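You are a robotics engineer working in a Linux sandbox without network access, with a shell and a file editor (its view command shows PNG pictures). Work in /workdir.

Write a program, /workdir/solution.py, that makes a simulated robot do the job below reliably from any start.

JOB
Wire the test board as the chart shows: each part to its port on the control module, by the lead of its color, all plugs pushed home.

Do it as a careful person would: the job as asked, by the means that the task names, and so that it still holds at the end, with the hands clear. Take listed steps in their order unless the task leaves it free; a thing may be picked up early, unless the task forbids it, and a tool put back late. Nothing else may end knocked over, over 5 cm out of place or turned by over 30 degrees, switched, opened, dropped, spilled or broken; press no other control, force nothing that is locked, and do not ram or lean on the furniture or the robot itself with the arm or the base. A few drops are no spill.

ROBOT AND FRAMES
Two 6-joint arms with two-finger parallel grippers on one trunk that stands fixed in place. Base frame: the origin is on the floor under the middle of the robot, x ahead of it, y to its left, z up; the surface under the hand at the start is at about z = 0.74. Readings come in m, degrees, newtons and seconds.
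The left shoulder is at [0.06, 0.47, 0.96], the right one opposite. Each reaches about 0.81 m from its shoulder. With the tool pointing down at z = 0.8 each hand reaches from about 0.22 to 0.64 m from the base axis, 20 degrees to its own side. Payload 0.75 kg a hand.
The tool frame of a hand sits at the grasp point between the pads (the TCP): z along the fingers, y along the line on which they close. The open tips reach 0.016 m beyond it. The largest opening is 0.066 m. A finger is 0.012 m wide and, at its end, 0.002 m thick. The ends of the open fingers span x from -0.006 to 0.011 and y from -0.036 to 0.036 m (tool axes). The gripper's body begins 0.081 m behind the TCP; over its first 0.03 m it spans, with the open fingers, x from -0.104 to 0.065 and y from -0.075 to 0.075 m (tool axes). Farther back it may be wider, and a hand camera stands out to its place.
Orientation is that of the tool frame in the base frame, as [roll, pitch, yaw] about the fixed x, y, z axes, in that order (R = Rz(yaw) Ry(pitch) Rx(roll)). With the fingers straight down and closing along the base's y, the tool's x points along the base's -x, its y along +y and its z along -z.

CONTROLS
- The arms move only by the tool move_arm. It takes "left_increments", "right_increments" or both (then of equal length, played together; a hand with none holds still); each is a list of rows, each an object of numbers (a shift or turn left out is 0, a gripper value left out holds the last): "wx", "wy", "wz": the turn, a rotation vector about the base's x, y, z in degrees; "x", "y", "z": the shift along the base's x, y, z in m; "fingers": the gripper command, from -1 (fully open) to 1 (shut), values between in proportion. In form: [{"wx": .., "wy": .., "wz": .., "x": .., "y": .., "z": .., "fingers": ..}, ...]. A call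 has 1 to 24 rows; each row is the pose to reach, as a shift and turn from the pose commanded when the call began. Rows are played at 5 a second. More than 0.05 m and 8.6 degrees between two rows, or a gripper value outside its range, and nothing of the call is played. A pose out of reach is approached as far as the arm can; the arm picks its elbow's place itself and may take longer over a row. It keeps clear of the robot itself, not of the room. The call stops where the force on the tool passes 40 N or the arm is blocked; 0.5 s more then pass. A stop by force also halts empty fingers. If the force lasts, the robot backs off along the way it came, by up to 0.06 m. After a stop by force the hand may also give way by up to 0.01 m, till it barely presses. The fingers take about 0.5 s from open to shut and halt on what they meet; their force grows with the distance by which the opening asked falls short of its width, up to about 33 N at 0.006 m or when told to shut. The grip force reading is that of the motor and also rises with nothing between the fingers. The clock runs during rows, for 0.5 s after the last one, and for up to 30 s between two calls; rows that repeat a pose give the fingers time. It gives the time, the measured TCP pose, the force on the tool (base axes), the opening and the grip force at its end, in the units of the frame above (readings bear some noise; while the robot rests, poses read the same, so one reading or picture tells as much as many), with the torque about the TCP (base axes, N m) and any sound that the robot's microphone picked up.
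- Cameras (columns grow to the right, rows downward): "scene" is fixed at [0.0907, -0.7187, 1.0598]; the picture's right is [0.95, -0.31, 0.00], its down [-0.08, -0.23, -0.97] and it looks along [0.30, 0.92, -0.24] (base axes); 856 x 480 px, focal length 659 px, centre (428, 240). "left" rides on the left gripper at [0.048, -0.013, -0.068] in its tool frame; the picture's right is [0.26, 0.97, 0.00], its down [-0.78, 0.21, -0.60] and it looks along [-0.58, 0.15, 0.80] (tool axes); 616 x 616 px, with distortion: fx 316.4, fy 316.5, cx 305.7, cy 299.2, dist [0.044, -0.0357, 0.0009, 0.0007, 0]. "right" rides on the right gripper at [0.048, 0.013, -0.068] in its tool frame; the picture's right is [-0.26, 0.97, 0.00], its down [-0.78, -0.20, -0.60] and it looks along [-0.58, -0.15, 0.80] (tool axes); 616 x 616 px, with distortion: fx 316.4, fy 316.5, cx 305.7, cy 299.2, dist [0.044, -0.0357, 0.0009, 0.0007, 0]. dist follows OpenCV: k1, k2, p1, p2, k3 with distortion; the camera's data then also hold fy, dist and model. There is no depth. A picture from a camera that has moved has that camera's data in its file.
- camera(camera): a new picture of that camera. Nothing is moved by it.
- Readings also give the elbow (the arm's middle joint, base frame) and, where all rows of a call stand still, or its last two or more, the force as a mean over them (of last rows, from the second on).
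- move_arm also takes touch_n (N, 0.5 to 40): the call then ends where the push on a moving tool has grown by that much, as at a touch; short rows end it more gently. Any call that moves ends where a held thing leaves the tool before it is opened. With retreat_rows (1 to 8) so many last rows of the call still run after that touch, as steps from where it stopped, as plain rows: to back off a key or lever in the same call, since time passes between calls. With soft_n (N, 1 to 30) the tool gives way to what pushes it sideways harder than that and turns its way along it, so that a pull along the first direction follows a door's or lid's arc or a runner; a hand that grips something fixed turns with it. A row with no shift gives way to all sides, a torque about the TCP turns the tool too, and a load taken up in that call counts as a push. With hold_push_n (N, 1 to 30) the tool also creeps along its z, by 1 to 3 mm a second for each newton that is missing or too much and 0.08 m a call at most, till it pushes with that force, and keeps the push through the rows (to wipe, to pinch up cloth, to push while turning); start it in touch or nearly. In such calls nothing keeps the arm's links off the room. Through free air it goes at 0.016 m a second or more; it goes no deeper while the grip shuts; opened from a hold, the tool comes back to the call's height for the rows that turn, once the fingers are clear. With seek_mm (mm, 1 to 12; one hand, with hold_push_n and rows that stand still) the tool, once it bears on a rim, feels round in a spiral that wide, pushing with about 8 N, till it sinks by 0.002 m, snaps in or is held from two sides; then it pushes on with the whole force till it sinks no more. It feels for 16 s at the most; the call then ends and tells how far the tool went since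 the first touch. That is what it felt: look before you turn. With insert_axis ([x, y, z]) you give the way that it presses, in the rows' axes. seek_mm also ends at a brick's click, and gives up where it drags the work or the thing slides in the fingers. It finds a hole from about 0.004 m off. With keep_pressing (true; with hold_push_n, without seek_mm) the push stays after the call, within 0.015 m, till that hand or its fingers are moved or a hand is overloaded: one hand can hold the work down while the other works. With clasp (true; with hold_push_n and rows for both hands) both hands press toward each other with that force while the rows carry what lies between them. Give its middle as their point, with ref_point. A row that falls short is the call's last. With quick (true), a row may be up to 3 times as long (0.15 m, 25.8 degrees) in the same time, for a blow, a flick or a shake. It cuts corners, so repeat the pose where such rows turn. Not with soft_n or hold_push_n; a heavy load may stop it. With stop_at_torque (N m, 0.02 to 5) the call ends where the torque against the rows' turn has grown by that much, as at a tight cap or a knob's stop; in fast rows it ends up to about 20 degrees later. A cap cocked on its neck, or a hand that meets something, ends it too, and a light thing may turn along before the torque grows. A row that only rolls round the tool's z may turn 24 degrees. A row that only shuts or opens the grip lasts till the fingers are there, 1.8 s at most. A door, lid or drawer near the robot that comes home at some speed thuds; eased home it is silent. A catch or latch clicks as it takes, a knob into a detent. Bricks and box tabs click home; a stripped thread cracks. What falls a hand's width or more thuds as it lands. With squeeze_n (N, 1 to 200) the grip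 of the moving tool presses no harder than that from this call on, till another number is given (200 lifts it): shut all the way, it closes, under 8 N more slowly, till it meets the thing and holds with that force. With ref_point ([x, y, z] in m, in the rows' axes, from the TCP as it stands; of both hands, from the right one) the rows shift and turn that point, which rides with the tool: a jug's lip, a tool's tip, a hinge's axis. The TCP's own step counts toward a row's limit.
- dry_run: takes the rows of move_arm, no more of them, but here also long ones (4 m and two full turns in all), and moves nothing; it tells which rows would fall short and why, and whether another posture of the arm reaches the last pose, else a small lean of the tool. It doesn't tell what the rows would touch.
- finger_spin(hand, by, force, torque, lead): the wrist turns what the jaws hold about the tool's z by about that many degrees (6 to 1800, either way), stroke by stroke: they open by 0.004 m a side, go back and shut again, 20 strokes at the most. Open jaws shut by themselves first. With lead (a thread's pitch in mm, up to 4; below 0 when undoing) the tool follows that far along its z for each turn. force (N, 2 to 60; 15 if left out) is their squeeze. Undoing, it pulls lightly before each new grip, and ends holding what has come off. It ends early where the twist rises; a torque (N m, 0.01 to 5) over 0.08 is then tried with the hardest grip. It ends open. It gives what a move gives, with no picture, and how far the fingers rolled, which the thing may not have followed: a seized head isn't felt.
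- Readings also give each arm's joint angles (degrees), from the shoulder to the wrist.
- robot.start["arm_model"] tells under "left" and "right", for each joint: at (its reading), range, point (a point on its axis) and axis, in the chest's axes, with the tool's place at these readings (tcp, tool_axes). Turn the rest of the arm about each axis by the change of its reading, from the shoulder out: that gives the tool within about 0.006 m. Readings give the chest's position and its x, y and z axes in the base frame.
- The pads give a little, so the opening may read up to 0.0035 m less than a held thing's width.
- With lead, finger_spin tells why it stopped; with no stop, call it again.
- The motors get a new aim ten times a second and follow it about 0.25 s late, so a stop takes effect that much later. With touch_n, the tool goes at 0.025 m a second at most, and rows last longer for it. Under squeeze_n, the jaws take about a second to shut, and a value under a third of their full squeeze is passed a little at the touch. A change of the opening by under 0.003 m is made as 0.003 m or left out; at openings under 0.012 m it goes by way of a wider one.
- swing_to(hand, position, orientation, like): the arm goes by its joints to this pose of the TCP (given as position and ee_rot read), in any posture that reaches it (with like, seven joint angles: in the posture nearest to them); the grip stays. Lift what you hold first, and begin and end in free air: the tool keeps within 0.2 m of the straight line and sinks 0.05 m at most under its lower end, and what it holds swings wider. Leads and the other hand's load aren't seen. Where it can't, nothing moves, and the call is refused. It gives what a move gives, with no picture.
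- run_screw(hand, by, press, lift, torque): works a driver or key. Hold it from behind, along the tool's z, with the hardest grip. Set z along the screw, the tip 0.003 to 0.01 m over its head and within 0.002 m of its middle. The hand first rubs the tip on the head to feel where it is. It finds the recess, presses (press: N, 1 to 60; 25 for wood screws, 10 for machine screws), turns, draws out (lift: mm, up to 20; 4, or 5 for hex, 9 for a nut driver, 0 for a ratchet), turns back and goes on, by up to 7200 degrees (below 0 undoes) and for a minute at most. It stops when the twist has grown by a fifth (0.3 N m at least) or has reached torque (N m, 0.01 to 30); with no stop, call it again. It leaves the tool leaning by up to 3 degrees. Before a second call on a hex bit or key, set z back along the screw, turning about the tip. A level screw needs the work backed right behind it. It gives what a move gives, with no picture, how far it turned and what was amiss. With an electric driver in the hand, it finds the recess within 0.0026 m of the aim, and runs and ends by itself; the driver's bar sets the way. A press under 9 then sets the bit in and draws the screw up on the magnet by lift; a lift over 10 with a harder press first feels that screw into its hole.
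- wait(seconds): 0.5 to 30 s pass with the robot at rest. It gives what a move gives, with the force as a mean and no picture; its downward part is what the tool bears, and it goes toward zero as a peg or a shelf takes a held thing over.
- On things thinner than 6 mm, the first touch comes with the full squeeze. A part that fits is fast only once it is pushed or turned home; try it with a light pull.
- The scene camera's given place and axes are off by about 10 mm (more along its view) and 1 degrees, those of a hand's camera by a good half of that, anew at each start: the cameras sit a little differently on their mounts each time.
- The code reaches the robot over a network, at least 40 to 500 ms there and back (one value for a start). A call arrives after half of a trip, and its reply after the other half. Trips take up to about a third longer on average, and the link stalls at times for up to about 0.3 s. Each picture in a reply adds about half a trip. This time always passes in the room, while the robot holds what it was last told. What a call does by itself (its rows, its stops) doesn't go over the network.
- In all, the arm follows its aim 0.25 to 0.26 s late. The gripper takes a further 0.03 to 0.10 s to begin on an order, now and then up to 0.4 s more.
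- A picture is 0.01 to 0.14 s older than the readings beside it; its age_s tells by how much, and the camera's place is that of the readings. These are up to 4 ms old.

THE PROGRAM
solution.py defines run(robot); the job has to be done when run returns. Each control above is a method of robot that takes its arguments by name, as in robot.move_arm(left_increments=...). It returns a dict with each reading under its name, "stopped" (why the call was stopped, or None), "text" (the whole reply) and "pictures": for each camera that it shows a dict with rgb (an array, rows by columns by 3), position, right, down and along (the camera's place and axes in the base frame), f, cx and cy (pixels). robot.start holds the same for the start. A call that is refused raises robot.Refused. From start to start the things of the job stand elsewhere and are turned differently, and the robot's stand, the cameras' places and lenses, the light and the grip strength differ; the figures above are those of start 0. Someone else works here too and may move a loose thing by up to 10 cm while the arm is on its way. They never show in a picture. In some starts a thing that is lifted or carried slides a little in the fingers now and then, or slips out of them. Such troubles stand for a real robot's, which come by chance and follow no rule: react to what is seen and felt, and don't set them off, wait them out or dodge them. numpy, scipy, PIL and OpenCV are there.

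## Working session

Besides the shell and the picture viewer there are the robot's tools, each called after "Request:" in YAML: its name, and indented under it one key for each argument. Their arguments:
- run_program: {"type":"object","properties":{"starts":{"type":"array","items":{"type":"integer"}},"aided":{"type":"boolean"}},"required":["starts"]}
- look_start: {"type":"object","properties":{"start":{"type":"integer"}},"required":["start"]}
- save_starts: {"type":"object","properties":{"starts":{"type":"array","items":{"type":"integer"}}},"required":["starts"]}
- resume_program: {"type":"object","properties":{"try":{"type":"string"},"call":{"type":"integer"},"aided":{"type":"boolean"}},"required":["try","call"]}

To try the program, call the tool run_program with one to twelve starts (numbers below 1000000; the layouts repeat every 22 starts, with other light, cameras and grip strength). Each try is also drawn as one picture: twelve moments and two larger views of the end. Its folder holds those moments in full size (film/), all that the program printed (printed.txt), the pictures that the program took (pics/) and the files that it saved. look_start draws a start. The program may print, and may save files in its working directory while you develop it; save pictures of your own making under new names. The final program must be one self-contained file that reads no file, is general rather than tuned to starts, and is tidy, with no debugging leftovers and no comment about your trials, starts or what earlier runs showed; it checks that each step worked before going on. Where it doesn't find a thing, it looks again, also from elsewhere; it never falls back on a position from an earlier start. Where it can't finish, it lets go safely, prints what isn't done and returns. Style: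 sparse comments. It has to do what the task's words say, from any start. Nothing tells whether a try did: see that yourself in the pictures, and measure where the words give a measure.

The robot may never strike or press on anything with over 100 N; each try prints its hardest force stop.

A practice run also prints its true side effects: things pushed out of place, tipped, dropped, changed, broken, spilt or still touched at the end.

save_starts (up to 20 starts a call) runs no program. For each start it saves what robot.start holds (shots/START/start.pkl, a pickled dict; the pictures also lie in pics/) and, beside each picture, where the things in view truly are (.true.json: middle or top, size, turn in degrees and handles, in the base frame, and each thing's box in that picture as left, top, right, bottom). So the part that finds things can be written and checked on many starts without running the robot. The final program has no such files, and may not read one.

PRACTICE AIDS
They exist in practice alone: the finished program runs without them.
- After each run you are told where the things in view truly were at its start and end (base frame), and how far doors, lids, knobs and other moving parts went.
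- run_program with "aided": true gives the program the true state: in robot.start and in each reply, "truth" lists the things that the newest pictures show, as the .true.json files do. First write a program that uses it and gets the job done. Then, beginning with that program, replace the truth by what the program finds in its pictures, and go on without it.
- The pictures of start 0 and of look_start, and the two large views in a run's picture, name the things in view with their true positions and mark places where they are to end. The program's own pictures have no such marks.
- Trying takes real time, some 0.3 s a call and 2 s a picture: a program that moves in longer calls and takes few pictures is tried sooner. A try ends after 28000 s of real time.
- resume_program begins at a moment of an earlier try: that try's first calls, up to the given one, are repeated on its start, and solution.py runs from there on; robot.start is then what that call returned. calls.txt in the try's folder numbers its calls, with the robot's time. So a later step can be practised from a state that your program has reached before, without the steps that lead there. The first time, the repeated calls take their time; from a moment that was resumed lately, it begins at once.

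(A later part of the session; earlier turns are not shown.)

```bash
cd /workdir && cat src/d_plugs.py src/e_arm.py
```

```text
# ---------------------------------------------------------------- plugs
# A plug's frame: origin in the middle of its front face, x along its nose, z up. Sizes in mm.

BODY = np.array([[-28.0, -9, -8], [0, 9, 8]])
NOSE = np.array([[0.0, -6.3, -3.15], [10, 6.3, 3.15]])
BOOT_END, BOOT_RADII, ROUNDING = -36.0, (4.1, 3.0), 1.2
MIDDLE = np.array([-14, 0, 0]) * MM
COLOURED, DARK, WHITE = 0, 1, 2
POSTURES = ((8, 0, 0), (9, 90, 0), (14, 0, 0), (13, 0, 15), (13, 0, -15), (14, 90, 0), (22, 0, 0), (19, 0, 30),
            (19, 0, -30), (14, 90, 15), (14, 90, -15), (13, 30, 0), (13, -30, 0), (13, 60, 0), (13, -60, 0))
CONTRASTS = {"red": (0.54, -1, 0.46), "green": (-0.65, 1, -0.3), "blue": (-0.5, 0, 0.8), "yellow": (0, 0.68, -0.8)}
SEEMS_NEARER = {"blue": 1.4, "white": 0.7, "yellow": 0.3}  # Against the dark fingers, these colours look larger.


def outline(eye, box, rounding, layer):
    """The edges of a rounded box that are its outline from the eye."""
    box = box + [[rounding], [-rounding]]
    facing = np.array([eye < box[0], eye > box[1]])
    rows = []
    for axis, s, t in itertools.product(range(3), (0, 1), (0, 1)):
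        j, k = (axis + 1) % 3, (axis + 2) % 3
        if facing[s, j] != facing[t, k]:
            ends = box.copy()
            ends[:, j], ends[:, k] = box[s, j], box[t, k]
            rows += edge(*ends, box.mean(0) - ends.mean(0), 0.8, 1.2, rounding, 1, layer, layer)
    return rows


def plug_edges(T):
    eye = inv(T)[:3, 3] / MM
    rows = outline(eye, BODY, ROUNDING, COLOURED) + outline(eye, NOSE, 0.8, WHITE)
    toward = np.arctan2(eye[2], eye[1])
    spokes = [np.array([0, np.cos(toward + a), np.sin(toward + a)]) for a in np.arange(-90, 91, 22.5) * DEG]
    for s in (spokes[0], spokes[-1]):
        rows += edge([BODY[0, 0], 0, 0] + BOOT_RADII[0] * s, [BOOT_END, 0, 0] + BOOT_RADII[1] * s, -s,
                     0.8, 1.0, 0, 1, DARK, DARK)
    if eye[0] < BODY[0, 0]:
        rows += [np.r_[([BODY[0, 0], 0, 0] + BOOT_RADII[0] * s) * MM, np.cross(s, [1, 0, 0]), -s, 0, 1, DARK, DARK]
                 for s in spokes[1:-1]]
    E = np.array(rows)
    hidden = behind(eye * MM, E[:, :3], [BODY * MM]) & (E[:, 12] != COLOURED)
    tail = np.array([[BOOT_END - 12, -4.5, -4.5], [BODY[0, 0], 4.5, 4.5]])
    hidden |= behind(eye * MM, E[:, :3], [tail * MM, NOSE * MM]) & (E[:, 12] == COLOURED)
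    return E[~hidden]


def colourfulness(rgb, colour):
    """About 1 on plastic of that colour; 0 or less on wood, black and the other colours."""
    r, g, b = np.moveaxis(np.log(np.maximum(rgb, 0) + 12), -1, 0)
    red, blue = r - g, b - g
    if colour == "red":
        return (red + 0.7 * blue) / 0.9
    if colour == "green":
        return (-red - 0.35 * blue - 0.6 * np.maximum(blue, 0) - 0.5 * np.maximum(-blue - 0.7, 0)) / 0.7
    if colour == "blue":
        return (blue - 0.5 * red) / 0.75
    if colour == "yellow":
        return (-blue - 0.25 - 1.2 * np.maximum(np.abs(red - 0.18) - 0.1, 0)) / 0.9
    return 0.8 * (b - 4.8) + 2 * (0.3 - np.hypot(red, blue))


def plug_images(view, colour):
    """Images in which the body, the boot and the nose stand out. A white body may also be lighter or darker."""
    if colour == "white":
        bodies = [0.9 * view.rgb.min(2) - 0.4 * view.rgb.max(2), 0.25 * view.rgb.mean(2), -0.25 * view.rgb.mean(2)]
    else:
        bodies = [view.rgb @ np.float32(CONTRASTS[colour])]
    return np.array([[body, -0.5 * view.rgb.max(2), 0.5 * view.rgb.min(2)] for body in bodies])


def corners(box):
    return np.array(list(itertools.product(*np.array(box).T)))


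def is_plug(fit):
    """Whether the body's outline was found, and a boot or a nose with it."""
    found, seen = np.array([fit.share_of(layer) for layer in (COLOURED, DARK, WHITE)]).T
    return bool(seen[0] > 45 and found[0] > 0.6 * seen[0] and found[1:].sum() > max(6, 0.45 * seen[1:].sum()))


def merit(fit):
    return fit.count * (fit.share - 0.3)


def lying(place, yaw, roll=0.0, pitch=0.0):
    return flat(*place, yaw) @ turn("y", pitch) @ turn("x", roll) @ pose(p=-MIDDLE)


def plug_at(view, images, slope, place, headings, radius, roll, pitch, give):
    """Fit of a plug that lies with its middle near a place, with one of these headings."""
    best, to_camera = [], inv(view.T)
    scale = view.focal[0] / apply(to_camera, place)[2]
    steps = np.linspace(-radius, radius, 2 * min(10, int(radius * scale / 1.5) + 1) + 1) * scale
    shifts = np.array(list(itertools.product(steps, steps)))
    middle = view.pixels(apply(to_camera, place))
    for yaw in headings:
        T = to_camera @ lying(place, yaw, roll, pitch)
        edges = plug_edges(T)
        u, n, _ = project_edges(view, edges, T)
        score = edge_score(slope, edges, u + shifts[:, None], n, 4)
        best.append((score.max(), yaw, shifts[score.argmax()]))
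    _, yaw, offset = max(best, key=lambda b: b[0])
    prior = to_camera @ lying(view.on_level([middle + offset], place[2])[0], yaw, roll, pitch)
    reach = float(np.clip(2 * MM * scale, 2.5, 8))
    spread = np.array([2 * give * DEG, 2 * give * DEG, 10 * DEG, 5 * MM, 5 * MM, min(5, 2.5 * give) * MM])
    spread = spread[[0, 2, 1, 3, 5, 4]] if abs(roll) > 45 * DEG else spread
    return Fit(view, images, plug_edges, prior, spread, (reach, 0.7 * reach, max(2, 0.5 * reach), 2), 1.2, None, MIDDLE)


def plug_near(view, images, slope, place, table, headings, radius):
    """The best fit near a place: flat on the table, on its side, or propped up on something."""
    def worth(fit):
        return fit.share * min(fit.count, 60) * (1 + 0.2 * is_plug(fit)) * (1 + 0.08 * (fit in fits[:2]))

    pixel = view.pixels(apply(inv(view.T), place))
    fits = []
    for height, roll, pitch in POSTURES:
        middle = view.on_level([pixel], table + height * MM)[0]
        fits.append(plug_at(view, images, slope, middle, headings, radius, roll * DEG, pitch * DEG, 1 if height < 10 else 4))
        if len(fits) in (2, 6) and any(fit.share > 0.82 and is_plug(fit) for fit in fits):
            break
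    return max(fits, key=worth)


def held_edges(T):
    """The edges of a plug in the fingers: not its nose, nor the one that the nearer finger hides."""
    E = plug_edges(T)
    hidden = (E[:, 1] * np.sign(inv(T)[1, 3]) > 0.007) & (E[:, 2] < 0) & (np.abs(E[:, 3]) > 0.5)
    return E[~hidden & (E[:, 12] != WHITE)]


def held_plug(view, colour, prior, pad):
    """Fit of the plug between the fingers, where it can slide and pitch about the pads."""
    def fit_from(T):
        return Fit(view, images, held_edges, T, [0.5 * DEG, 5 * DEG, 0.5 * DEG, 2 * MM, 0.3 * MM, 1.5 * MM],
                   (4, 3, 2, 2), 1.2, None, pad)

    view = copy.copy(view)
    view.blocked = np.zeros_like(view.blocked)
    images = plug_images(view, colour)
    slope, fits = slopes(view, images), [fit_from(prior)]
    for pitches, reach in ((range(-12, 13, 4), 6), (range(-56, 57, 7), 14)):
        steps = np.linspace(-reach, reach, 19) * MM
        slips = np.array([[x, 0, z] for x in steps for z in steps])
        best = []
        for pitch in pitches:
            T = prior @ about(pad, turn("y", pitch * DEG))
            edges = held_edges(T)
            u = view.pixels(apply(T, edges[:, :3] + slips[:, None]))
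            score = edge_score(slope, edges, u, project_edges(view, edges, T)[1], 4)
            best.append((score.max(), T @ pose(p=slips[score.argmax()])))
        fits += [fit_from(T) for _, T in sorted(best, key=lambda b: -b[0])[:3]]
        if max(fit.share for fit in fits) > 0.78:
            break
    fit = max(fits, key=lambda fit: fit.share * min(fit.count, 50))
    ray = apply(fit.T, MIDDLE)
    fit.T = pose(p=SEEMS_NEARER.get(colour, 0) * MM * ray / norm(ray)) @ fit.T
    return fit


def seated_plug(view, colour, socket):
    """Fit of a plug that sticks in a socket (camera frame); None if there is none."""
    def model(T):
        edges = plug_edges(T)
        return edges[edges[:, 12] != WHITE]

    images = plug_images(view, colour)
    fits = [Fit(view, images, model, socket @ shift(-out * MM),
                [1 * DEG, 2 * DEG, 1.5 * DEG, 3 * MM, 0.5 * MM, 0.5 * MM], (4, 3, 2, 2), 1.2)
            for out in (0, 3, 6)]
    fit = max(fits, key=merit)
    return fit if fit.share > 0.5 and fit.count > 30 else None


class Map:
    """The bench from above, a pixel to the millimetre."""

    LOW, SIZE = np.array([0.10, -0.45]), (560, 1120)

    @classmethod
    def of(cls, view, image, z):
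        X = np.dstack([*(np.indices(cls.SIZE) * MM + cls.LOW[:, None, None]), np.full(cls.SIZE, z)])
        X = apply(inv(view.T), X[::4, ::4])
        u = np.where(X[..., 2:] > 0.02, view.pixels(X), -999).astype(np.float32)
        u = cv2.warpAffine(u, np.float32([[4, 0, 0], [0, 4, 0]]), cls.SIZE[::-1], borderMode=cv2.BORDER_REPLICATE)
        return cv2.remap(image, u, None, cv2.INTER_LINEAR)

    @classmethod
    def place(cls, cell):
        return cls.LOW + np.asarray(cell) * MM

    @classmethod
    def cell(cls, place):
        return np.clip(np.round((np.asarray(place)[..., :2] - cls.LOW) / MM).astype(int), 0, np.array(cls.SIZE) - 1)


def coloured(view, colour):
    return (cv2.GaussianBlur(colourfulness(view.rgb, colour), (0, 0), 0.8) > 0.42) & (view.blocked == 0)


def find_plugs(view, colour, table, mask):
    """Fits of the plugs that lie on the table, given the pixels of their colour."""
    plan = Map.of(view, mask.astype(np.uint8) * 255, table + 0.011) > 127
    cores = cv2.erode(plan.astype(np.uint8), disc(5))
    count, _, stats, centres = cv2.connectedComponentsWithStats(cores)
    blobs = [i for i in range(1, count) if 12 < stats[i, cv2.CC_STAT_AREA] < 1500]
    if not blobs:
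        return []
    images = plug_images(view, colour)
    slope = slopes(view, images)
    fits = [plug_near(view, images, slope, np.r_[Map.place(centres[i][::-1]), table + 0.011], table,
                      np.arange(0, 360, 12) * DEG, 0.009) for i in blobs[:8]]
    return [fit for fit in fits if is_plug(fit)]


class Sighting:
    """A loose plug in one picture, with the masks of the leads around it and, last, of their plugs."""

    def __init__(self, view, T, masks, colour):
        self.view, self.T, self.plug = view, T, view.T @ T
        self.middle = apply(self.plug, MIDDLE)
        nose = view.hull(apply(T, corners(NOSE) * MM), 4) > 0
        whole = view.hull(apply(T, np.r_[corners(BODY), corners([[-48, -5, -5], [-28, 5, 5]])] * MM), 4) > 0
        self.own = masks[colour] & (view.hull(apply(T, corners(BODY) * MM), 3) == 0)
        self.others = [cv2.dilate(np.uint8(mask & ~(nose & (each == "white")) & ~(whole & (each == colour))), disc(1))
                       for each, mask in masks.items()]
        thick = disc(int(0.006 * view.focal[0] / T[2, 3]) + 1)
        self.others.append(np.max([cv2.morphologyEx(mask, cv2.MORPH_OPEN, thick) for mask in self.others], 0))

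    def shows(self, X):
        """For points in the room: which leads show in their place, and which points can't be seen."""
        u = self.view.pixels(apply(inv(self.view.T), X))
        hidden = ~self.view.sees(u) | behind(inv(self.T)[:3, 3], apply(inv(self.plug), X), [BODY * MM], 0)
        return np.array([nearest(mask, u) > 0 for mask in self.others]), hidden

    def cable(self, table):
        """Rows of length from the boot, x, y and angle, for places on the plug's cable that are in sight."""
        plan = cv2.GaussianBlur(Map.of(self.view, np.float32(self.own), table + 0.005), (0, 0), 1)
        thin = np.uint8(plan > 0.4)
        thin = (thin > 0) & (cv2.dilate(cv2.erode(thin, disc(6)), disc(10)) == 0)
        boot = self.view.on_level([self.view.pixels(apply(self.T, [BOOT_END * MM, 0, 0]))], table + 0.005)[0]
        toll, lengths = np.where(thin, 1, 3.5).astype(np.float32), np.full(Map.SIZE, 1e4, np.float32)
        lengths[tuple(Map.cell(boot))] = 0
        for _ in range(220):
            lengths = np.min([lengths, cv2.erode(lengths, disc(1)) + toll, cv2.erode(lengths, None) + 1.41 * toll], 0)
        cells, lengths, rows = np.argwhere(thin), lengths[thin], []
        for length in range(15, 220, 5):
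            ring = np.abs(lengths - length) < 1.5
            if ring.any():
                apart = np.linalg.norm(cells - cells[ring][plan[thin][ring].argmax()], axis=1)
                spread = np.cov(np.c_[cells, lengths][apart < 9].T, bias=True)
                (across, along), ways = np.linalg.eigh(spread[:2, :2])
                way = ways[:, 1] * np.copysign(1, ways[:, 1] @ spread[2, :2])
                if along > max(9, 3 * across):
                    rows.append((length * MM, *Map.place(cells[apart < 4].mean(0)), np.arctan2(way[1], way[0])))
        return rows

    def bend(self, table):
        """The angle from the way that the cable comes to the way that the plug points."""
        rows = [row for row in self.cable(table) if 0.05 < row[0] < 0.16]
        if not rows:
            return 0.0
        x, y = apply(self.plug, [BOOT_END * MM, 0, 0])[:2] - rows[-1][1:3]
        return wrap(heading(self.plug) - np.arctan2(y, x))


def crowding(sightings, plug, X):
    """How much of other leads may lie at these points (plug's frame), going by all the pictures of the plug.

    Beside the plug the pictures tell little of a lead's height, and most lie low.
    """
    middle = sightings[-1].middle
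    shown, possible = False, True
    for each in sightings:
        same_height = each.view.on_level([each.view.pixels(apply(each.T, MIDDLE))], middle[2])[0]
        leads, hidden = each.shows(apply(plug, X) + same_height - middle)
        shown, possible = shown | (leads & ~hidden), possible & (leads | hidden)
    weights = np.select([np.abs(X[:, 1]) < 0.006, X[:, 2] < -0.001], [3, 1.5], 0.25)
    met = shown & possible
    return float(weights @ met.any(0) + 1.5 * np.sum(met[-1] & (X[:, 2] < 0.008)))

# ---------------------------------------------------------------- one arm

DEAD_BAND = np.array([0.1, 0.85, 0.35, 0.15, 0.2, 0.15]) * DEG
DROOP = np.array([0, 2.3, 1.5, 3, 3, 0]) * DEG
STIFFNESS = np.array([78, 290, 250, 52, 120, 6])
LOWEST = np.array([-170, -95, 8, -130, 10, -172]) * DEG
HIGHEST = np.array([170, 70, 160, 130, 122, 172]) * DEG
FULL_OPENING = 0.066
ROW_KEYS = ("wx", "wy", "wz", "x", "y", "z")


class Failed(Exception):
    """A step did not work."""


def steps_between(A, B, shift_step, turn_step):
    g = gap(B, A)
    n = int(max(norm(g[3:]) / shift_step, norm(g[:3]) / turn_step)) + 1
    return [moved(A, g * (i + 1) / n) for i in range(n)]


class Arm:
    """Moves are given as true poses; `offsets` tells how far the joints are from their readings."""

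    def __init__(self, robot, side):
        self.robot, self.side = robot, side
        self.offsets, self.slack, self.dead_band = np.zeros(6), np.zeros(6), DEAD_BAND
        self.pressing, self.snapped, self.popped = None, False, False
        self.take(robot.start)
        view = View(robot.start["pictures"][side])
        self.nominal = inv(view.T) @ forward(side, self.read)
        self.mount, self.gains = self.nominal, np.ones(3)

    def take(self, reply):
        R = Rotation.from_euler("xyz", reply[self.side + "_ee_rot"], degrees=True).as_matrix()
        self.read = inverse(self.side, pose(R, reply[self.side + "_position"]))
        self.opening = reply[self.side + "_opening"]
        self.reply = reply

    @property
    def joints(self):
        return self.read + self.offsets

    @property
    def tool(self):
        return forward(self.side, self.joints)

    def margin(self, q):
        """Degrees that are left to the nearest end of a joint's useful range."""
        read = q - self.offsets
        return float(np.minimum(read - LOWEST, HIGHEST - read).min() / DEG)

    def aim(self, read, slack, force=(0, 0, 0)):
        """The command under which the soft joints rest at these readings and push with this force."""
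        J = jacobian(self.side, read)
        return forward(self.side, read + self.dead_band * slack + DROOP * J[5] + J[3:].T @ force / STIFFNESS)

    def play(self, rows, opening=None, **options):
        rows = [dict(zip(ROW_KEYS, map(float, np.r_[row[:3] / DEG, row[3:]]))) for row in rows]
        if opening is not None:
            rows[0]["fingers"] = float(np.clip(1 - 2 * opening / FULL_OPENING, -1, 1))
        try:
            self.take(self.robot.move_arm(**{self.side + "_increments": rows}, **options))
        except self.robot.Refused as why:
            self.pressing = None
            raise Failed(str(why)) from why
        self.snapped |= "snap" in self.reply["text"]
        self.popped |= "pop" in self.reply["text"]
        last_row_short = f"{len(rows)} (row" in self.reply["text"]
        return self.reply["stopped"] or last_row_short

    def follow(self, path, opening=None, rest=1, forces=None, **options):
        """Go through these joint angles, each joint led by its dead band. Tells whether it was stopped."""
        aims = [self.aim(self.read, self.slack) if self.pressing is None else self.pressing]
        slacks, before = [self.slack], self.joints
        for q, force in zip(path, np.zeros((len(path), 3)) if forces is None else forces):
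            slack = np.where(np.abs(q - before) > 0.03 * DEG, np.sign(q - before), slacks[-1])
            more = steps_between(aims[-1], self.aim(q - self.offsets, slack, force), 0.048, 8.3 * DEG)
            aims, slacks, before = aims + more, slacks + [slack] * len(more), q
        aims, slacks = aims + aims[-1:] * rest, slacks + slacks[-1:] * rest
        self.pressing = None if forces is None else aims[-1]
        for first in range(0, len(aims) - 1, 24):
            rows = [gap(T, aims[first]) for T in aims[first + 1:first + 25]]
            self.slack = slacks[first + len(rows)]
            if self.play(rows, opening, **options):
                self.pressing = None
                return True
        return False

    def press(self, poses, forces):
        """Go through these poses in touch with something, pushing on it with these forces."""
        return self.follow([inverse(self.side, T) for T in poses], forces=forces)

    def reach(self, target):
        """Go slowly to a pose at which the hand may touch something. Tells by how much it is missed."""
        for _ in range(2):
            poses = steps_between(self.tool, target, 0.008, 6 * DEG)
            self.pressing = None
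            self.press(poses, np.zeros((len(poses), 3)))
            miss = gap(self.tool, target)[3:]
            note("   miss", miss / MM, self.reply[self.side + "_ft_force"])  #D
            if norm(miss) < 0.003 or miss[2] > 0.003:
                break
        return miss

    def relax(self):
        if self.pressing is not None:
            rest = steps_between(self.pressing, self.aim(self.read, np.zeros(6)), 0.025, 3 * DEG)[:20]
            self.play([gap(T, self.pressing) for T in rest + rest[-1:]])
            self.pressing, self.slack = None, np.zeros(6)

    def feel_dead_band(self):
        short = []
        for way in (1, -1) * 4:
            q = self.joints + way * np.array([1, -1, 1.5, 1.5, -1.5, 1.5]) * DEG
            self.follow([q])
            short.append(self.slack * (q - self.joints))
        self.dead_band = np.clip(self.dead_band + np.median(short[1:], 0) / 2, 0.4 * DEAD_BAND, 1.5 * DEAD_BAND)
        note("dead band", self.side, (self.dead_band / DEG).round(2).tolist(), (np.array(short[1:]) / DEG / 2).std(0).round(2).tolist())  #D

    def line(self, A, B, step=0.03):
        return [inverse(self.side, T) for T in steps_between(A, B, step, 6 * DEG)]

    def sweep(self, a, b, step=0.04):
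        """Evenly spaced joint angles from a to b."""
        fine = [a + (b - a) * s for s in np.linspace(0, 1, 13)]
        gaps = [gap(forward(self.side, q), forward(self.side, p)) for p, q in zip(fine, fine[1:])]
        n = int(12 * max(max(norm(g[3:]) / step, norm(g[:3]) / (7.5 * DEG)) for g in gaps)) + 1
        return [a + (b - a) * (i + 1) / n for i in range(n)]

    def slide(self, target, step=0.03, **options):
        return self.follow(self.line(self.tool, target, step), **options)

    def glide(self, poses, step, **options):
        return self.follow([q for A, B in zip([self.tool] + poses, poses) for q in self.line(A, B, step)], **options)

    def travel(self, target, height, opening=None, step=0.035):
        """Rise to a height, cross over and come down on the target."""
        start, end = (shift(z=max(0, height - T[2, 3])) @ T for T in (self.tool, target))
        crossing = self.line(start, end, step)
        jumps = np.abs(np.diff([inverse(self.side, start)] + crossing, axis=0))
        if jumps.max() > 25 * DEG or min(map(self.margin, crossing)) < min(0, self.margin(crossing[-1])):
            crossing = []
            for q in self.sweep(inverse(self.side, start), inverse(self.side, end), step):
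                T = forward(self.side, q)
                crossing.append(inverse(self.side, shift(z=height - T[2, 3]) @ T) if T[2, 3] < height - MM else q)
        rise = self.line(self.tool, start, step) if start[2, 3] > self.tool[2, 3] + MM else []
        descent = self.line(end, target, 0.6 * step) if end[2, 3] > target[2, 3] + MM else []
        return self.follow(rise + crossing + descent, opening)

    def grip(self, opening):
        return self.play([np.zeros(6)] * 4, opening)

    def look(self):
        view = View(self.robot.camera(camera=self.side)["pictures"][self.side], self.gains)
        self.read = inverse(self.side, view.T @ self.nominal)
        view.T = self.tool @ inv(self.mount)
        for body in finger_bodies(self.opening):
            view.blocked |= view.hull(apply(self.mount, body), 4)
        return view
```

```bash
cd /workdir && cat src/f_room.py src/g_plan.py src/h_bench.py
```

```text
# ---------------------------------------------------------------- where the board and the arms truly are

class Survey:
    """Kalman filter over the joint offsets of both arms and the board's place and heading."""

    def __init__(self, arms):
        self.arms = arms
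        self.state = np.r_[np.zeros(12), 0.5, 0.1, TABLE + SOCKET_HEIGHT, 0]
        joints = np.array([0.8, 1, 1.2, 3.5, 2.5, 3.5]) * DEG
        self.cov = np.diag(np.r_[joints, joints, 0.3, 0.3, 0.005, 10 * DEG] ** 2)

    @property
    def board(self):
        return flat(*self.state[12:])

    @property
    def table(self):
        return self.state[14] - SOCKET_HEIGHT

    def socket(self, name):
        return self.board @ shift(y=SOCKETS[name] * MM)

    def add(self, arm, view, fit):
        """Learn from a fit of the board, unless it contradicts what is known."""
        mine = np.arange(6) + 6 * self.arms.index(arm)
        cov = self.cov.copy()
        cov[mine, mine] += (0.08 * DEG) ** 2
        noise = (np.linalg.inv(fit.info + np.diag([10.0] * 3 + [100.0] * 3))
                 + np.diag([0.35 * DEG] * 3 + [1.2 * MM] * 3) ** 2)

        def miss(x):
            seen = arm.mount @ inv(forward(arm.side, arm.read + x[mine])) @ flat(*x[12:])
            return untwist(inv(fit.T @ fit.to_pivot) @ seen @ fit.to_pivot)

        x = self.state
        for _ in range(3):
            e = miss(x)
            H = np.array([miss(x + 1e-6 * d) - e for d in np.eye(len(x))]).T / 1e-6
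            surprise = e + H @ (self.state - x)
            S = H @ cov @ H.T + noise
            gain = cov @ H.T @ np.linalg.inv(S)
            x = self.state - gain @ surprise
        if surprise @ np.linalg.solve(S, surprise) > 60:
            return False
        self.state, self.cov = x, cov - gain @ H @ cov
        for i, each in enumerate(self.arms):
            each.offsets = x[6 * i:6 * i + 6]
        view.T = arm.tool @ inv(arm.mount)
        return True

    def fit_board(self, arm, view, taken=(), radius=12):
        """The board's fit near where it is expected; None if too little of it is seen."""
        prior, image, model = inv(view.T) @ self.board, board_image(view), board_model(taken)
        start = slide_edges(view, slopes(view, image), model(prior), prior, radius, 3)
        loose = radius / 12
        fit = Fit(view, image, model, prior, loose * np.array([0.8 * DEG] * 3 + [3 * MM] * 3), (6, 4, 3, 2), 1.0,
                  start, apply(inv(prior), arm.mount[:3, 3]))
        return fit if fit.share > 0.55 and fit.count > 50 else None


def white_gains(view, fit):
    """Colour gains that make the board's labels a neutral 200."""
    X = np.array([[x, y + s, PLATE_TOP] for y in SOCKETS.values() if abs(y) > MODULE
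                  for x in range(-24, -5, 2) for s in range(-25, 26, 2)]) * MM
    u = view.pixels(apply(fit.T, X))
    colours = nearest(view.rgb, u[view.sees(u) & ~behind(inv(fit.T)[:3, 3], X, BOARD_BODIES)])
    if len(colours) < 60:
        return None
    grey = colours.mean(1)
    return 200 / np.median(colours[grey >= np.percentile(grey, 55)], 0)

# ---------------------------------------------------------------- which hand can do what

PAD, FINGER_END = np.array([3.7, 0, 11.5]) * MM, np.array([4.8, 0, 16]) * MM
FINGER_TIPS = np.array([[x, y, 16] for x in (-0.3, 10) for y in (-17, 17)]) * MM
HAND_POINTS = np.array([[x, s * y, z] for s in (1, -1) for x, y, z in (
    (-8, 28, -8), (14, 28, -8), (-22, 45, -46), (22, 45, -46), (-28, 75, -81), (28, 75, -81),
    (-104, 30, -81), (66, 34, -57))]) * MM
HAND_SPHERES = np.array([[x, s * y, z, radius] for s in (1, -1) for x, y, z, radius in (
    (4, 11, 10, 37), (-15, 58, -91, 45), (12, 63, -90, 40), (86, 7, -102, 0), (-111, 23, -171, 0), (0, 0, -205, 12))]) * MM
TRAIL = np.array([-0.14, 0, 0])  # About here, behind a plug that is moved, its cable stays put.
TRUNK_FRONT = 0.154
OBSTACLES = np.r_[BOARD_BODIES, np.array([[[27, PLATE_ENDS[0], -38], [120, PLATE_ENDS[1], 30]],
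                                          [[125, -500, -38], [400, 500, 300]],
                                          [[-35, 430, -38], [120, 700, 95]]]) * MM]
SOCKET_TILTS = range(10, 41, 5)
TABLE_TILTS = range(-20, 41, 5)


def grasp(tilt, back=None, lift=0):
    """The tool in a plug's frame. A strongly tilted hand is for far sockets and grips farther back."""
    back = np.interp(tilt, (25, 40), (15.5, 18.5)) if back is None else back
    return shift(-back * MM, 0, (0.5 + lift) * MM) @ tilted(tilt * DEG) @ pose(p=-PAD)


def backed(T, distance):
    return T @ shift(z=-distance)


def finger_space(opening, height):
    """Points in and between the ends of the open fingers."""
    half = opening / MM / 2 + 2.5
    return np.array([[x, y, 16 - up] for up in np.arange(0, height, 2.5) for y in np.linspace(-half, half, 15)
                     for x in np.arange(-0.3 - 0.35 * up, 11 + 0.2 * up, 2.5)]) * MM


def needed_space(grip, opening):
    """Points (plug's frame) that must be free: between the open fingers, and over the plug ahead of them."""
    ahead = np.mgrid[apply(grip, PAD)[0] / MM:11:2.5, -5:6:2.5, 10:40:2.5].reshape(3, -1).T
    X = np.r_[apply(grip, finger_space(opening, 42)) / MM, ahead]
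    return X[(np.abs(X[:, 1]) > BODY[1, 1] + 1) | (X[:, 2] > BODY[1, 2] + 1)] * MM


def around_cable(slant):
    return (0.016 + 0.010 * abs(np.sin(slant * DEG))) / np.cos(slant * DEG)


class Planner:
    def __init__(self, survey):
        self.survey = survey

    def clearance(self, T):
        """Millimetres between the hand at this pose and what stands on the bench."""
        X = apply(inv(self.survey.board) @ T, HAND_POINTS)
        outside = np.maximum(OBSTACLES[:, :1] - X, X - OBSTACLES[:, 1:]).max(2)
        return float(min(outside.min(), X[:, 2].min() + SOCKET_HEIGHT) / MM)

    def in_plate(self, X):
        """Which of these points lie in the plate that the sockets stand on."""
        x, y, z = apply(inv(self.survey.board), X).T / MM
        return (x > PLATE_FRONT) & (PLATE_ENDS[0] < y) & (y < PLATE_ENDS[1]) & (z < PLATE_TOP)

    def ease(self, arm, *poses):
        """How comfortably the arm goes through these poses, close to each other; below 0 it doesn't."""
        ease, rolls = 8.0, []
        for T in poses:
            q = inverse(arm.side, T)
            from_shoulder = norm((T[:3, 3] - SHOULDER[arm.side])[:2]) - 0.2
            spheres = apply(forward(arm.side, q - arm.offsets), HAND_SPHERES[:, :3])
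            from_trunk = np.min(spheres[:, 0] - HAND_SPHERES[:, 3]) - TRUNK_FRONT
            ease = min(ease, arm.margin(q), self.clearance(T), from_shoulder / MM, from_trunk / MM)
            rolls.append(q[5])
        return ease - 40 * bool(np.any(np.abs(np.diff(rolls)) > np.pi))

    def ease_above(self, arm, *poses):
        return self.ease(arm, backed(poses[0], 0.05), *poses, *(backed(T, 0.05) for T in poses[1:][-1:]))

    def ways_in(self, name):
        """The arms and tilts that serve a socket, with how well they do."""
        socket = self.survey.socket(name)
        ways = {(arm, tilt): min(self.ease(arm, socket @ shift(x, 0, z) @ grasp(tilt))
                                 for x, z in ((0, 0), (-0.035, 0.035)))
                for arm in self.survey.arms for tilt in SOCKET_TILTS}
        enough = min(4.0, max(ways.values()) - 0.8)
        return {way: ease - 0.05 * abs(way[1] - 22) for way, ease in ways.items() if ease >= enough}

    def skew(self, arm, socket, held):
        """The slight turn of the plug that keeps the shoulder short of its stop at a far socket."""
        for angle in np.arange(0, 3.6, 0.5) * DEG * (-1 if arm.side == "left" else 1):
            q = inverse(arm.side, socket @ shift(-3 * MM) @ turn("z", angle) @ inv(held))
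            if q[1] - arm.offsets[1] < HIGHEST[1] - 1 * DEG:
                break
        return turn("z", angle)

    def grasps(self, plug, name, sideways):
        """The arms and tilts with which a plug can be taken up, and what each is worth."""
        ways = self.ways_in(name)
        inserting = {arm for arm, _ in ways}
        options = {}
        for arm, tilt in itertools.product(self.survey.arms, TABLE_TILTS):
            ease = self.ease_above(arm, plug @ grasp(tilt))
            if ease > 1:
                worth = 30 + ways[arm, tilt] if (arm, tilt) in ways else 18 * (arm in inserting) - 0.1 * abs(tilt - 20)
                options[arm, tilt] = (-0.3 * abs(tilt - 15) if sideways else worth) + min(ease, 5)
        return options

    def lookout(self, arm, place):
        """The steepest pose from which the hand's camera has a place on the table in plain view."""
        for tilt, yaw in itertools.product((-10, 0, 10, 20, 30), (0, 20, -20)):
            T = backed(stance(place[0] - 0.02, place[1], self.survey.table, yaw, tilt), 0.23)
            if self.ease(arm, T) > 2:
                return T, tilt
        return None, np.inf

    def cable_grip(self, plug, place, angle, pull):
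        """The cost, arm, pose and opening for taking a plug's cable where it runs at this angle."""
        options = []
        for arm, flip, slant, tilt in itertools.product(self.survey.arms, (0, 180), range(-60, 61, 15), (0, -12, 12, -24, -33)):
            yaw, opening = wrap(angle + (flip + slant) * DEG), around_cable(slant)
            T = flat(*place, yaw) @ tilted(tilt * DEG) @ pose(p=-FINGER_END)
            raised = self.in_plate(apply(T, FINGER_TIPS * [1, (opening + 0.012) / 0.034, 1])).any()
            options.append(((slant / 20) ** 2 + abs(tilt) / 8 + abs(yaw) + 25 * raised, arm,
                            shift(z=raised * (SOCKET_HEIGHT + PLATE_TOP * MM)) @ T, opening))
        for cost, arm, T, opening in sorted(options, key=lambda option: option[0]):
            if self.ease_above(arm, T, pose(p=pull) @ T) > 1:
                X = apply(inv(plug) @ T, finger_space(opening + 0.008, 22)) / MM
                if not np.any(np.all((X > BODY[0] - [9, 4, 9]) & (X < BODY[1] + [14, 4, 4]), 1)):
                    return cost, arm, T, opening
        return np.inf, None, None, None

    def tug(self, plug, cable, anchor, room):
        """How to pull a cable, given as rows of length, x, y and angle, so that its plug comes to lie free."""
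        def free(places, enough):
            return np.minimum(room[tuple(Map.cell(places).T)], enough)

        middle, to_board = apply(plug, MIDDLE), inv(self.survey.board)
        angles, lengths = (grid.ravel() for grid in np.meshgrid(np.arange(0, 360, 20) * DEG, (0.04, 0.06, 0.08, 0.11)))
        pulls = np.c_[np.cos(angles), np.sin(angles), 0 * angles] * lengths[:, None]
        choices = []
        for length, x, y, angle in cable:
            place = np.array([x, y, self.survey.table])
            ends = place + pulls
            taut = np.minimum(1, norm(middle - place) / np.linalg.norm(middle - ends, axis=1, keepdims=True))
            trailing = ends + (middle - ends) * taut
            lands = trailing + np.exp(-(length / 0.06) ** 2) * (middle + pulls - trailing)
            x, y, _ = apply(to_board, lands).T
            astray = np.max([0.285 - lands[:, 0], 0.25 - ends[:, 0], x + 0.075, np.abs(y - 0.02) - 0.3, 0 * x], 0)
            if anchor is not None:
                reach = max(norm(place - anchor), 0.31 - length)
                astray += 3 * np.maximum(np.linalg.norm(ends - anchor, axis=1) - reach, 0)
            crossing = np.mean([free(start + s * (end - start), 10) for start, end in ((place, ends), (middle, lands))
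                                for s in (0.25, 0.5, 0.75, 1)], 0)
            worth = (free(lands, 36) + 5 * free(place, 16) + 2 * crossing - 800 * astray - 50 * lengths - 60 * length
                     - 40 * np.maximum(-np.cos(angles - angle) - 0.2, 0))
            choices.append((worth.max(), place, angle, pulls[worth.argmax()]))
        best, best_worth = None, -np.inf
        for worth, place, angle, pull in sorted(choices, key=lambda choice: -choice[0]):
            if worth < best_worth:
                break
            cost, *grip = self.cable_grip(plug, place, angle, pull)
            if worth - cost > best_worth:
                best, best_worth = (*grip, angle, pull), worth - cost
        return best

    def spot(self, plug, anchor, room, turns, worth):
        """A free place on the table near a plug, within its lead's reach of the anchor, by `worth`."""
        middle, board, trail = apply(plug, MIDDLE), self.survey.board, apply(plug, TRAIL)
        farthest = 1.0 if anchor is None else max(0.3, norm((middle - anchor)[:2]) - 0.01)
        spots = []
        for x, y, change in itertools.product(np.arange(-0.26, -0.079, 0.015), np.arange(-0.29, 0.33, 0.015), turns):
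            place = apply(board, [x, y, 0.008 - SOCKET_HEIGHT])
            way = norm((place - middle)[:2])
            if place[0] < 0.275 or way > 0.3 or (anchor is not None and norm((place - anchor)[:2]) > farthest):
                continue
            spot = lying(place, heading(plug) + change * DEG)
            free = room[tuple(Map.cell(apply(spot, [[0.005, 0, 0], [-0.014, 0, 0], [-0.035, 0, 0]])).T)].min()
            x, y, _ = apply(inv(spot), trail)
            kink = 2 * np.arctan2(abs(y), -x) + 100 * max(0, 0.11 - np.hypot(x, y))
            spots.append((0.5 * min(free, 28) + min(free, 14) - 40 * way - kink, spot))
        best, best_worth = None, -np.inf
        for value, spot in sorted(spots, key=lambda s: -s[0]):
            if value < best_worth:
                break
            value += worth(spot)
            if value > best_worth:
                best, best_worth = spot, value
        return best

# ---------------------------------------------------------------- looking over the bench

WIRING = {"green": ("wash motor", "port 2"), "blue": ("inlet valve", "port 1"), "white": ("sensor", "port 4"),
          "red": ("heater", "port 3"), "yellow": ("door switch", "port 5")}
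PARKED = {"left": stance(0.33, 0.45, 1.0, 0, 0), "right": stance(0.33, -0.42, 1.0, 0, 0)}
BOARD_VIEWS = {"left": [(0.42, 0.14, 0.90, 0, 45), (0.40, 0.05, 0.87, 45, 10), (0.38, 0.28, 0.88, -40, 20),
                        (0.38, 0.22, 0.92, 0, 35), (0.44, 0.10, 0.93, 0, 30)],
               "right": [(0.42, -0.02, 0.90, 0, 45), (0.38, -0.10, 0.87, -40, 15), (0.36, -0.05, 0.87, 60, 30),
                         (0.38, -0.10, 0.92, 0, 35), (0.44, -0.06, 0.93, 0, 30)]}
LOOKOUTS = [(-0.17, 0.20), (-0.17, -0.20), (-0.25, -0.24), (-0.25, 0.16), (-0.11, 0.24), (-0.11, -0.2), (-0.11, 0.02),
            (-0.25, -0.04), (-0.22, 0.34), (-0.11, 0.38)]
BOARD_SPACE = [[-2, -900, -38], [900, 900, 40]]
LABEL_SPACE = [[PLATE_FRONT - 1, PLATE_ENDS[0], -38], [0, PLATE_ENDS[1], -26]]
TABLE_SPACE = [[-300, -330, -39], [0, 520, -38]]
HIGH = 0.87


class Bench:
    def __init__(self, robot):
        self.arms = {side: Arm(robot, side) for side in ("left", "right")}
        self.survey = Survey(list(self.arms.values()))
        self.planner = Planner(self.survey)
        self.start_views = {side: View(robot.start["pictures"][side]) for side in self.arms}
        self.parked, self.seated = set(), {}
        self.last_seen = {colour: [] for colour in WIRING}
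        self.clutter = {colour: np.zeros(Map.SIZE, bool) for colour in WIRING}

    def park(self, arm):
        for _ in range(3):
            if arm.side not in self.parked and not arm.travel(PARKED[arm.side], HIGH, FULL_OPENING):
                self.parked.add(arm.side)

    def use(self, arm):
        for other in self.arms.values():
            if other is not arm:
                self.park(other)
        self.parked.discard(arm.side)

    def calibrate(self):
        for side, arm in self.arms.items():
            view = self.start_views[side]
            for place in BOARD_VIEWS[side]:
                fit = find_mount(view, arm.nominal, arm.opening)
                note("mount", side, round(fit.share, 2), untwist(inv(arm.nominal) @ fit.T) * U)  #D
                if fit.share > 0.7:
                    arm.mount = fit.T
                    break
                self.use(arm)
                arm.travel(stance(*place), HIGH, FULL_OPENING)
                view = arm.look()
                view.blocked[:] = 0
            self.use(arm)
            good = 0
            for place in BOARD_VIEWS[side] * 2:
                arm.travel(stance(*place), HIGH, FULL_OPENING)
                view = arm.look()
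                fit = self.survey.fit_board(arm, view, radius=24) if good else search_board(view, arm.mount[:3, 3])
                if fit and self.survey.add(arm, view, fit):
                    gains = None if good else white_gains(view, fit)
                    arm.gains = arm.gains if gains is None else gains
                    good += 1
                if good == 3:
                    break
            if not good:
                raise Failed("the board was not found")
            arm.travel(stance(0.44, 0.15 if side == "left" else -0.15, 0.86, 0, 15), HIGH)
            arm.feel_dead_band()
        note("board", self.survey.state[12:] * [1e3, 1e3, 1e3, 57.3], self.survey.state[:12] / DEG)  #D

    def fit_board(self, arm, view):
        """The board's fit, with the leads in front of it left out."""
        view = copy.copy(view)
        leads = np.any([coloured(view, colour) for colour in ("red", "green", "blue")], 0)
        view.blocked = view.blocked | cv2.dilate(leads.astype(np.uint8), disc(3))
        return self.survey.fit_board(arm, view, self.seated)

    def see(self, arm):
        """A picture, and the board's pose in its camera's frame."""
        view = arm.look()
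        fit = self.fit_board(arm, view)
        return view, fit.T if fit and self.survey.add(arm, view, fit) else inv(view.T) @ self.survey.board

    def leads_in(self, view, board):
        """Masks of the leads in a picture, by colour, without the board and the plugs that stick in it."""
        def region(*boxes):
            mask = behind(inv(board)[:3, 3], far, np.array(boxes) * MM, 0).reshape(pixels.shape[:2])
            return cv2.resize(np.uint8(mask), view.blocked.shape[::-1], interpolation=cv2.INTER_NEAREST) > 0

        pixels = np.dstack(np.meshgrid(*(np.arange(1.5, size, 4) for size in view.size)))
        far = apply(inv(board), view.rays(pixels))
        free = ~region(BOARD_SPACE, *(BODY + [[-2, SOCKETS[name] - 2, -2], [2, SOCKETS[name] + 2, 2]] for name in self.seated))
        wood = region(TABLE_SPACE) & ~region(LABEL_SPACE)
        return {colour: coloured(view, colour) & free & (wood | (colour != "white")) for colour in WIRING}

    def watch(self, place, hands):
        """A picture of a place on the table and the masks of the leads in it; None if no camera gets there."""
        def cost(arm):
            return (lookouts[arm][1] + 12 * (arm.side in self.parked) + 12 * (arm not in hands)
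                    + 80 * abs(place[1] - SHOULDER[arm.side][1]))

        lookouts = {arm: self.planner.lookout(arm, place) for arm in self.arms.values()}
        arm = min(lookouts, key=cost)
        if lookouts[arm][0] is None:
            return None, None
        self.use(arm)
        arm.travel(lookouts[arm][0], HIGH, FULL_OPENING)
        view, board = self.see(arm)
        table, masks = self.survey.table, self.leads_in(view, board)
        visible = Map.of(view, (view.blocked == 0).astype(np.uint8), table) > 0
        for colour, mask in masks.items():
            self.clutter[colour][visible] = Map.of(view, mask.astype(np.uint8), table + 0.005)[visible] > 0
        note(" look", arm.side, (np.array(place) / MM).round(), lookouts[arm][1])  #D
        return view, masks

    def look_at(self, place, colours, hands):
        """Sightings of the loose plugs of these colours around a place, by colour."""
        view, masks = self.watch(place, hands)
        if view is None:
            return {}
        found = {colour: [Sighting(view, fit.T, masks, colour)
                          for fit in find_plugs(view, colour, self.survey.table, masks[colour])
                          if norm((apply(view.T @ fit.T, MIDDLE) - view.T[:3, 3])[:2]) < 0.25] for colour in colours}
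        note("   sees", {c: [show(s.plug) for s in p] for c, p in found.items() if p})  #D
        return found

    def loose_end(self, colour, hands):
        """For a plug that is hidden or hangs over the table's edge: a sighting at the far end of what shows of its cable."""
        anchor, table = self.anchor(colour), self.survey.table
        cells = np.argwhere(self.clutter[colour])
        if anchor is None or not len(cells):
            return None
        places = np.c_[Map.place(cells), np.full(len(cells), table + 0.005)]
        pieces = cv2.connectedComponents(cv2.dilate(np.uint8(self.clutter[colour]), disc(10)))[1][tuple(cells.T)]
        X, (low, high) = apply(inv(self.survey.board), places)[:, :2] / MM, np.array(TABLE_SPACE)[:, :2]
        places = places[(pieces == np.bincount(pieces).argmax()) & np.all((low < X) & (X < high), 1)]
        if len(places) < 200:
            return None
        end = places[np.linalg.norm(places - anchor, axis=1).argmax()]
        x, y, _ = end - places[np.linalg.norm(places - end, axis=1) < 0.04].mean(0)
        plug = flat(*end, np.arctan2(y, x)) @ shift(-BOOT_END * MM)
        view, masks = self.watch(apply(plug, [-0.08, 0, 0])[:2], hands)
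        note("  loose end", show(plug), len(places))  #D
        return view and Sighting(view, inv(view.T) @ plug, masks, colour)

    def scan(self, wanted, hint=None, hands=()):
        """Look at one place after another until so many loose plugs of each colour are found."""
        places = [apply(self.survey.board, [x, y, 0])[:2] for x, y in LOOKOUTS]
        if hint is not None:
            places = [hint] + sorted(places, key=lambda place: norm((place - hint) * [1.5, 1]))
        found = {colour: [] for colour in wanted}
        for place in places:
            missing = [colour for colour in wanted if len(found[colour]) < wanted[colour]]
            if not missing:
                break
            for colour, sightings in self.look_at(place, missing, hands).items():
                for new in sightings:
                    if all(norm((new.middle - old.middle)[:2]) > 0.025 for old in found[colour]):
                        found[colour].append(new)
        return found

    def room(self, colour):
        """Distance to the nearest other lead, in mm, over the map."""
        others = np.any([mask for other, mask in self.clutter.items() if other != colour], 0)
        return cv2.distanceTransform((~others).astype(np.uint8), cv2.DIST_L2, 3)

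    def anchor(self, colour):
        """Where a lead's cable leaves the plug that is home; None if neither is."""
        ends = [apply(self.survey.socket(name), [BOOT_END * MM, 0, 0]) for name in WIRING[colour] if name in self.seated]
        return ends[0] if ends else None

    def stands_out(self, view, board, name):
        """How far the plug stands out of this socket, in mm; None if it isn't seen there."""
        socket = board @ shift(y=SOCKETS[name] * MM)
        plug = seated_plug(view, self.seated[name], socket)
        note("  check", name, plug and (round(plug.share, 2), plug.count, untwist(inv(socket) @ plug.T) * U))  #D
        return -(inv(socket) @ plug.T)[0, 3] / MM if plug else None
```

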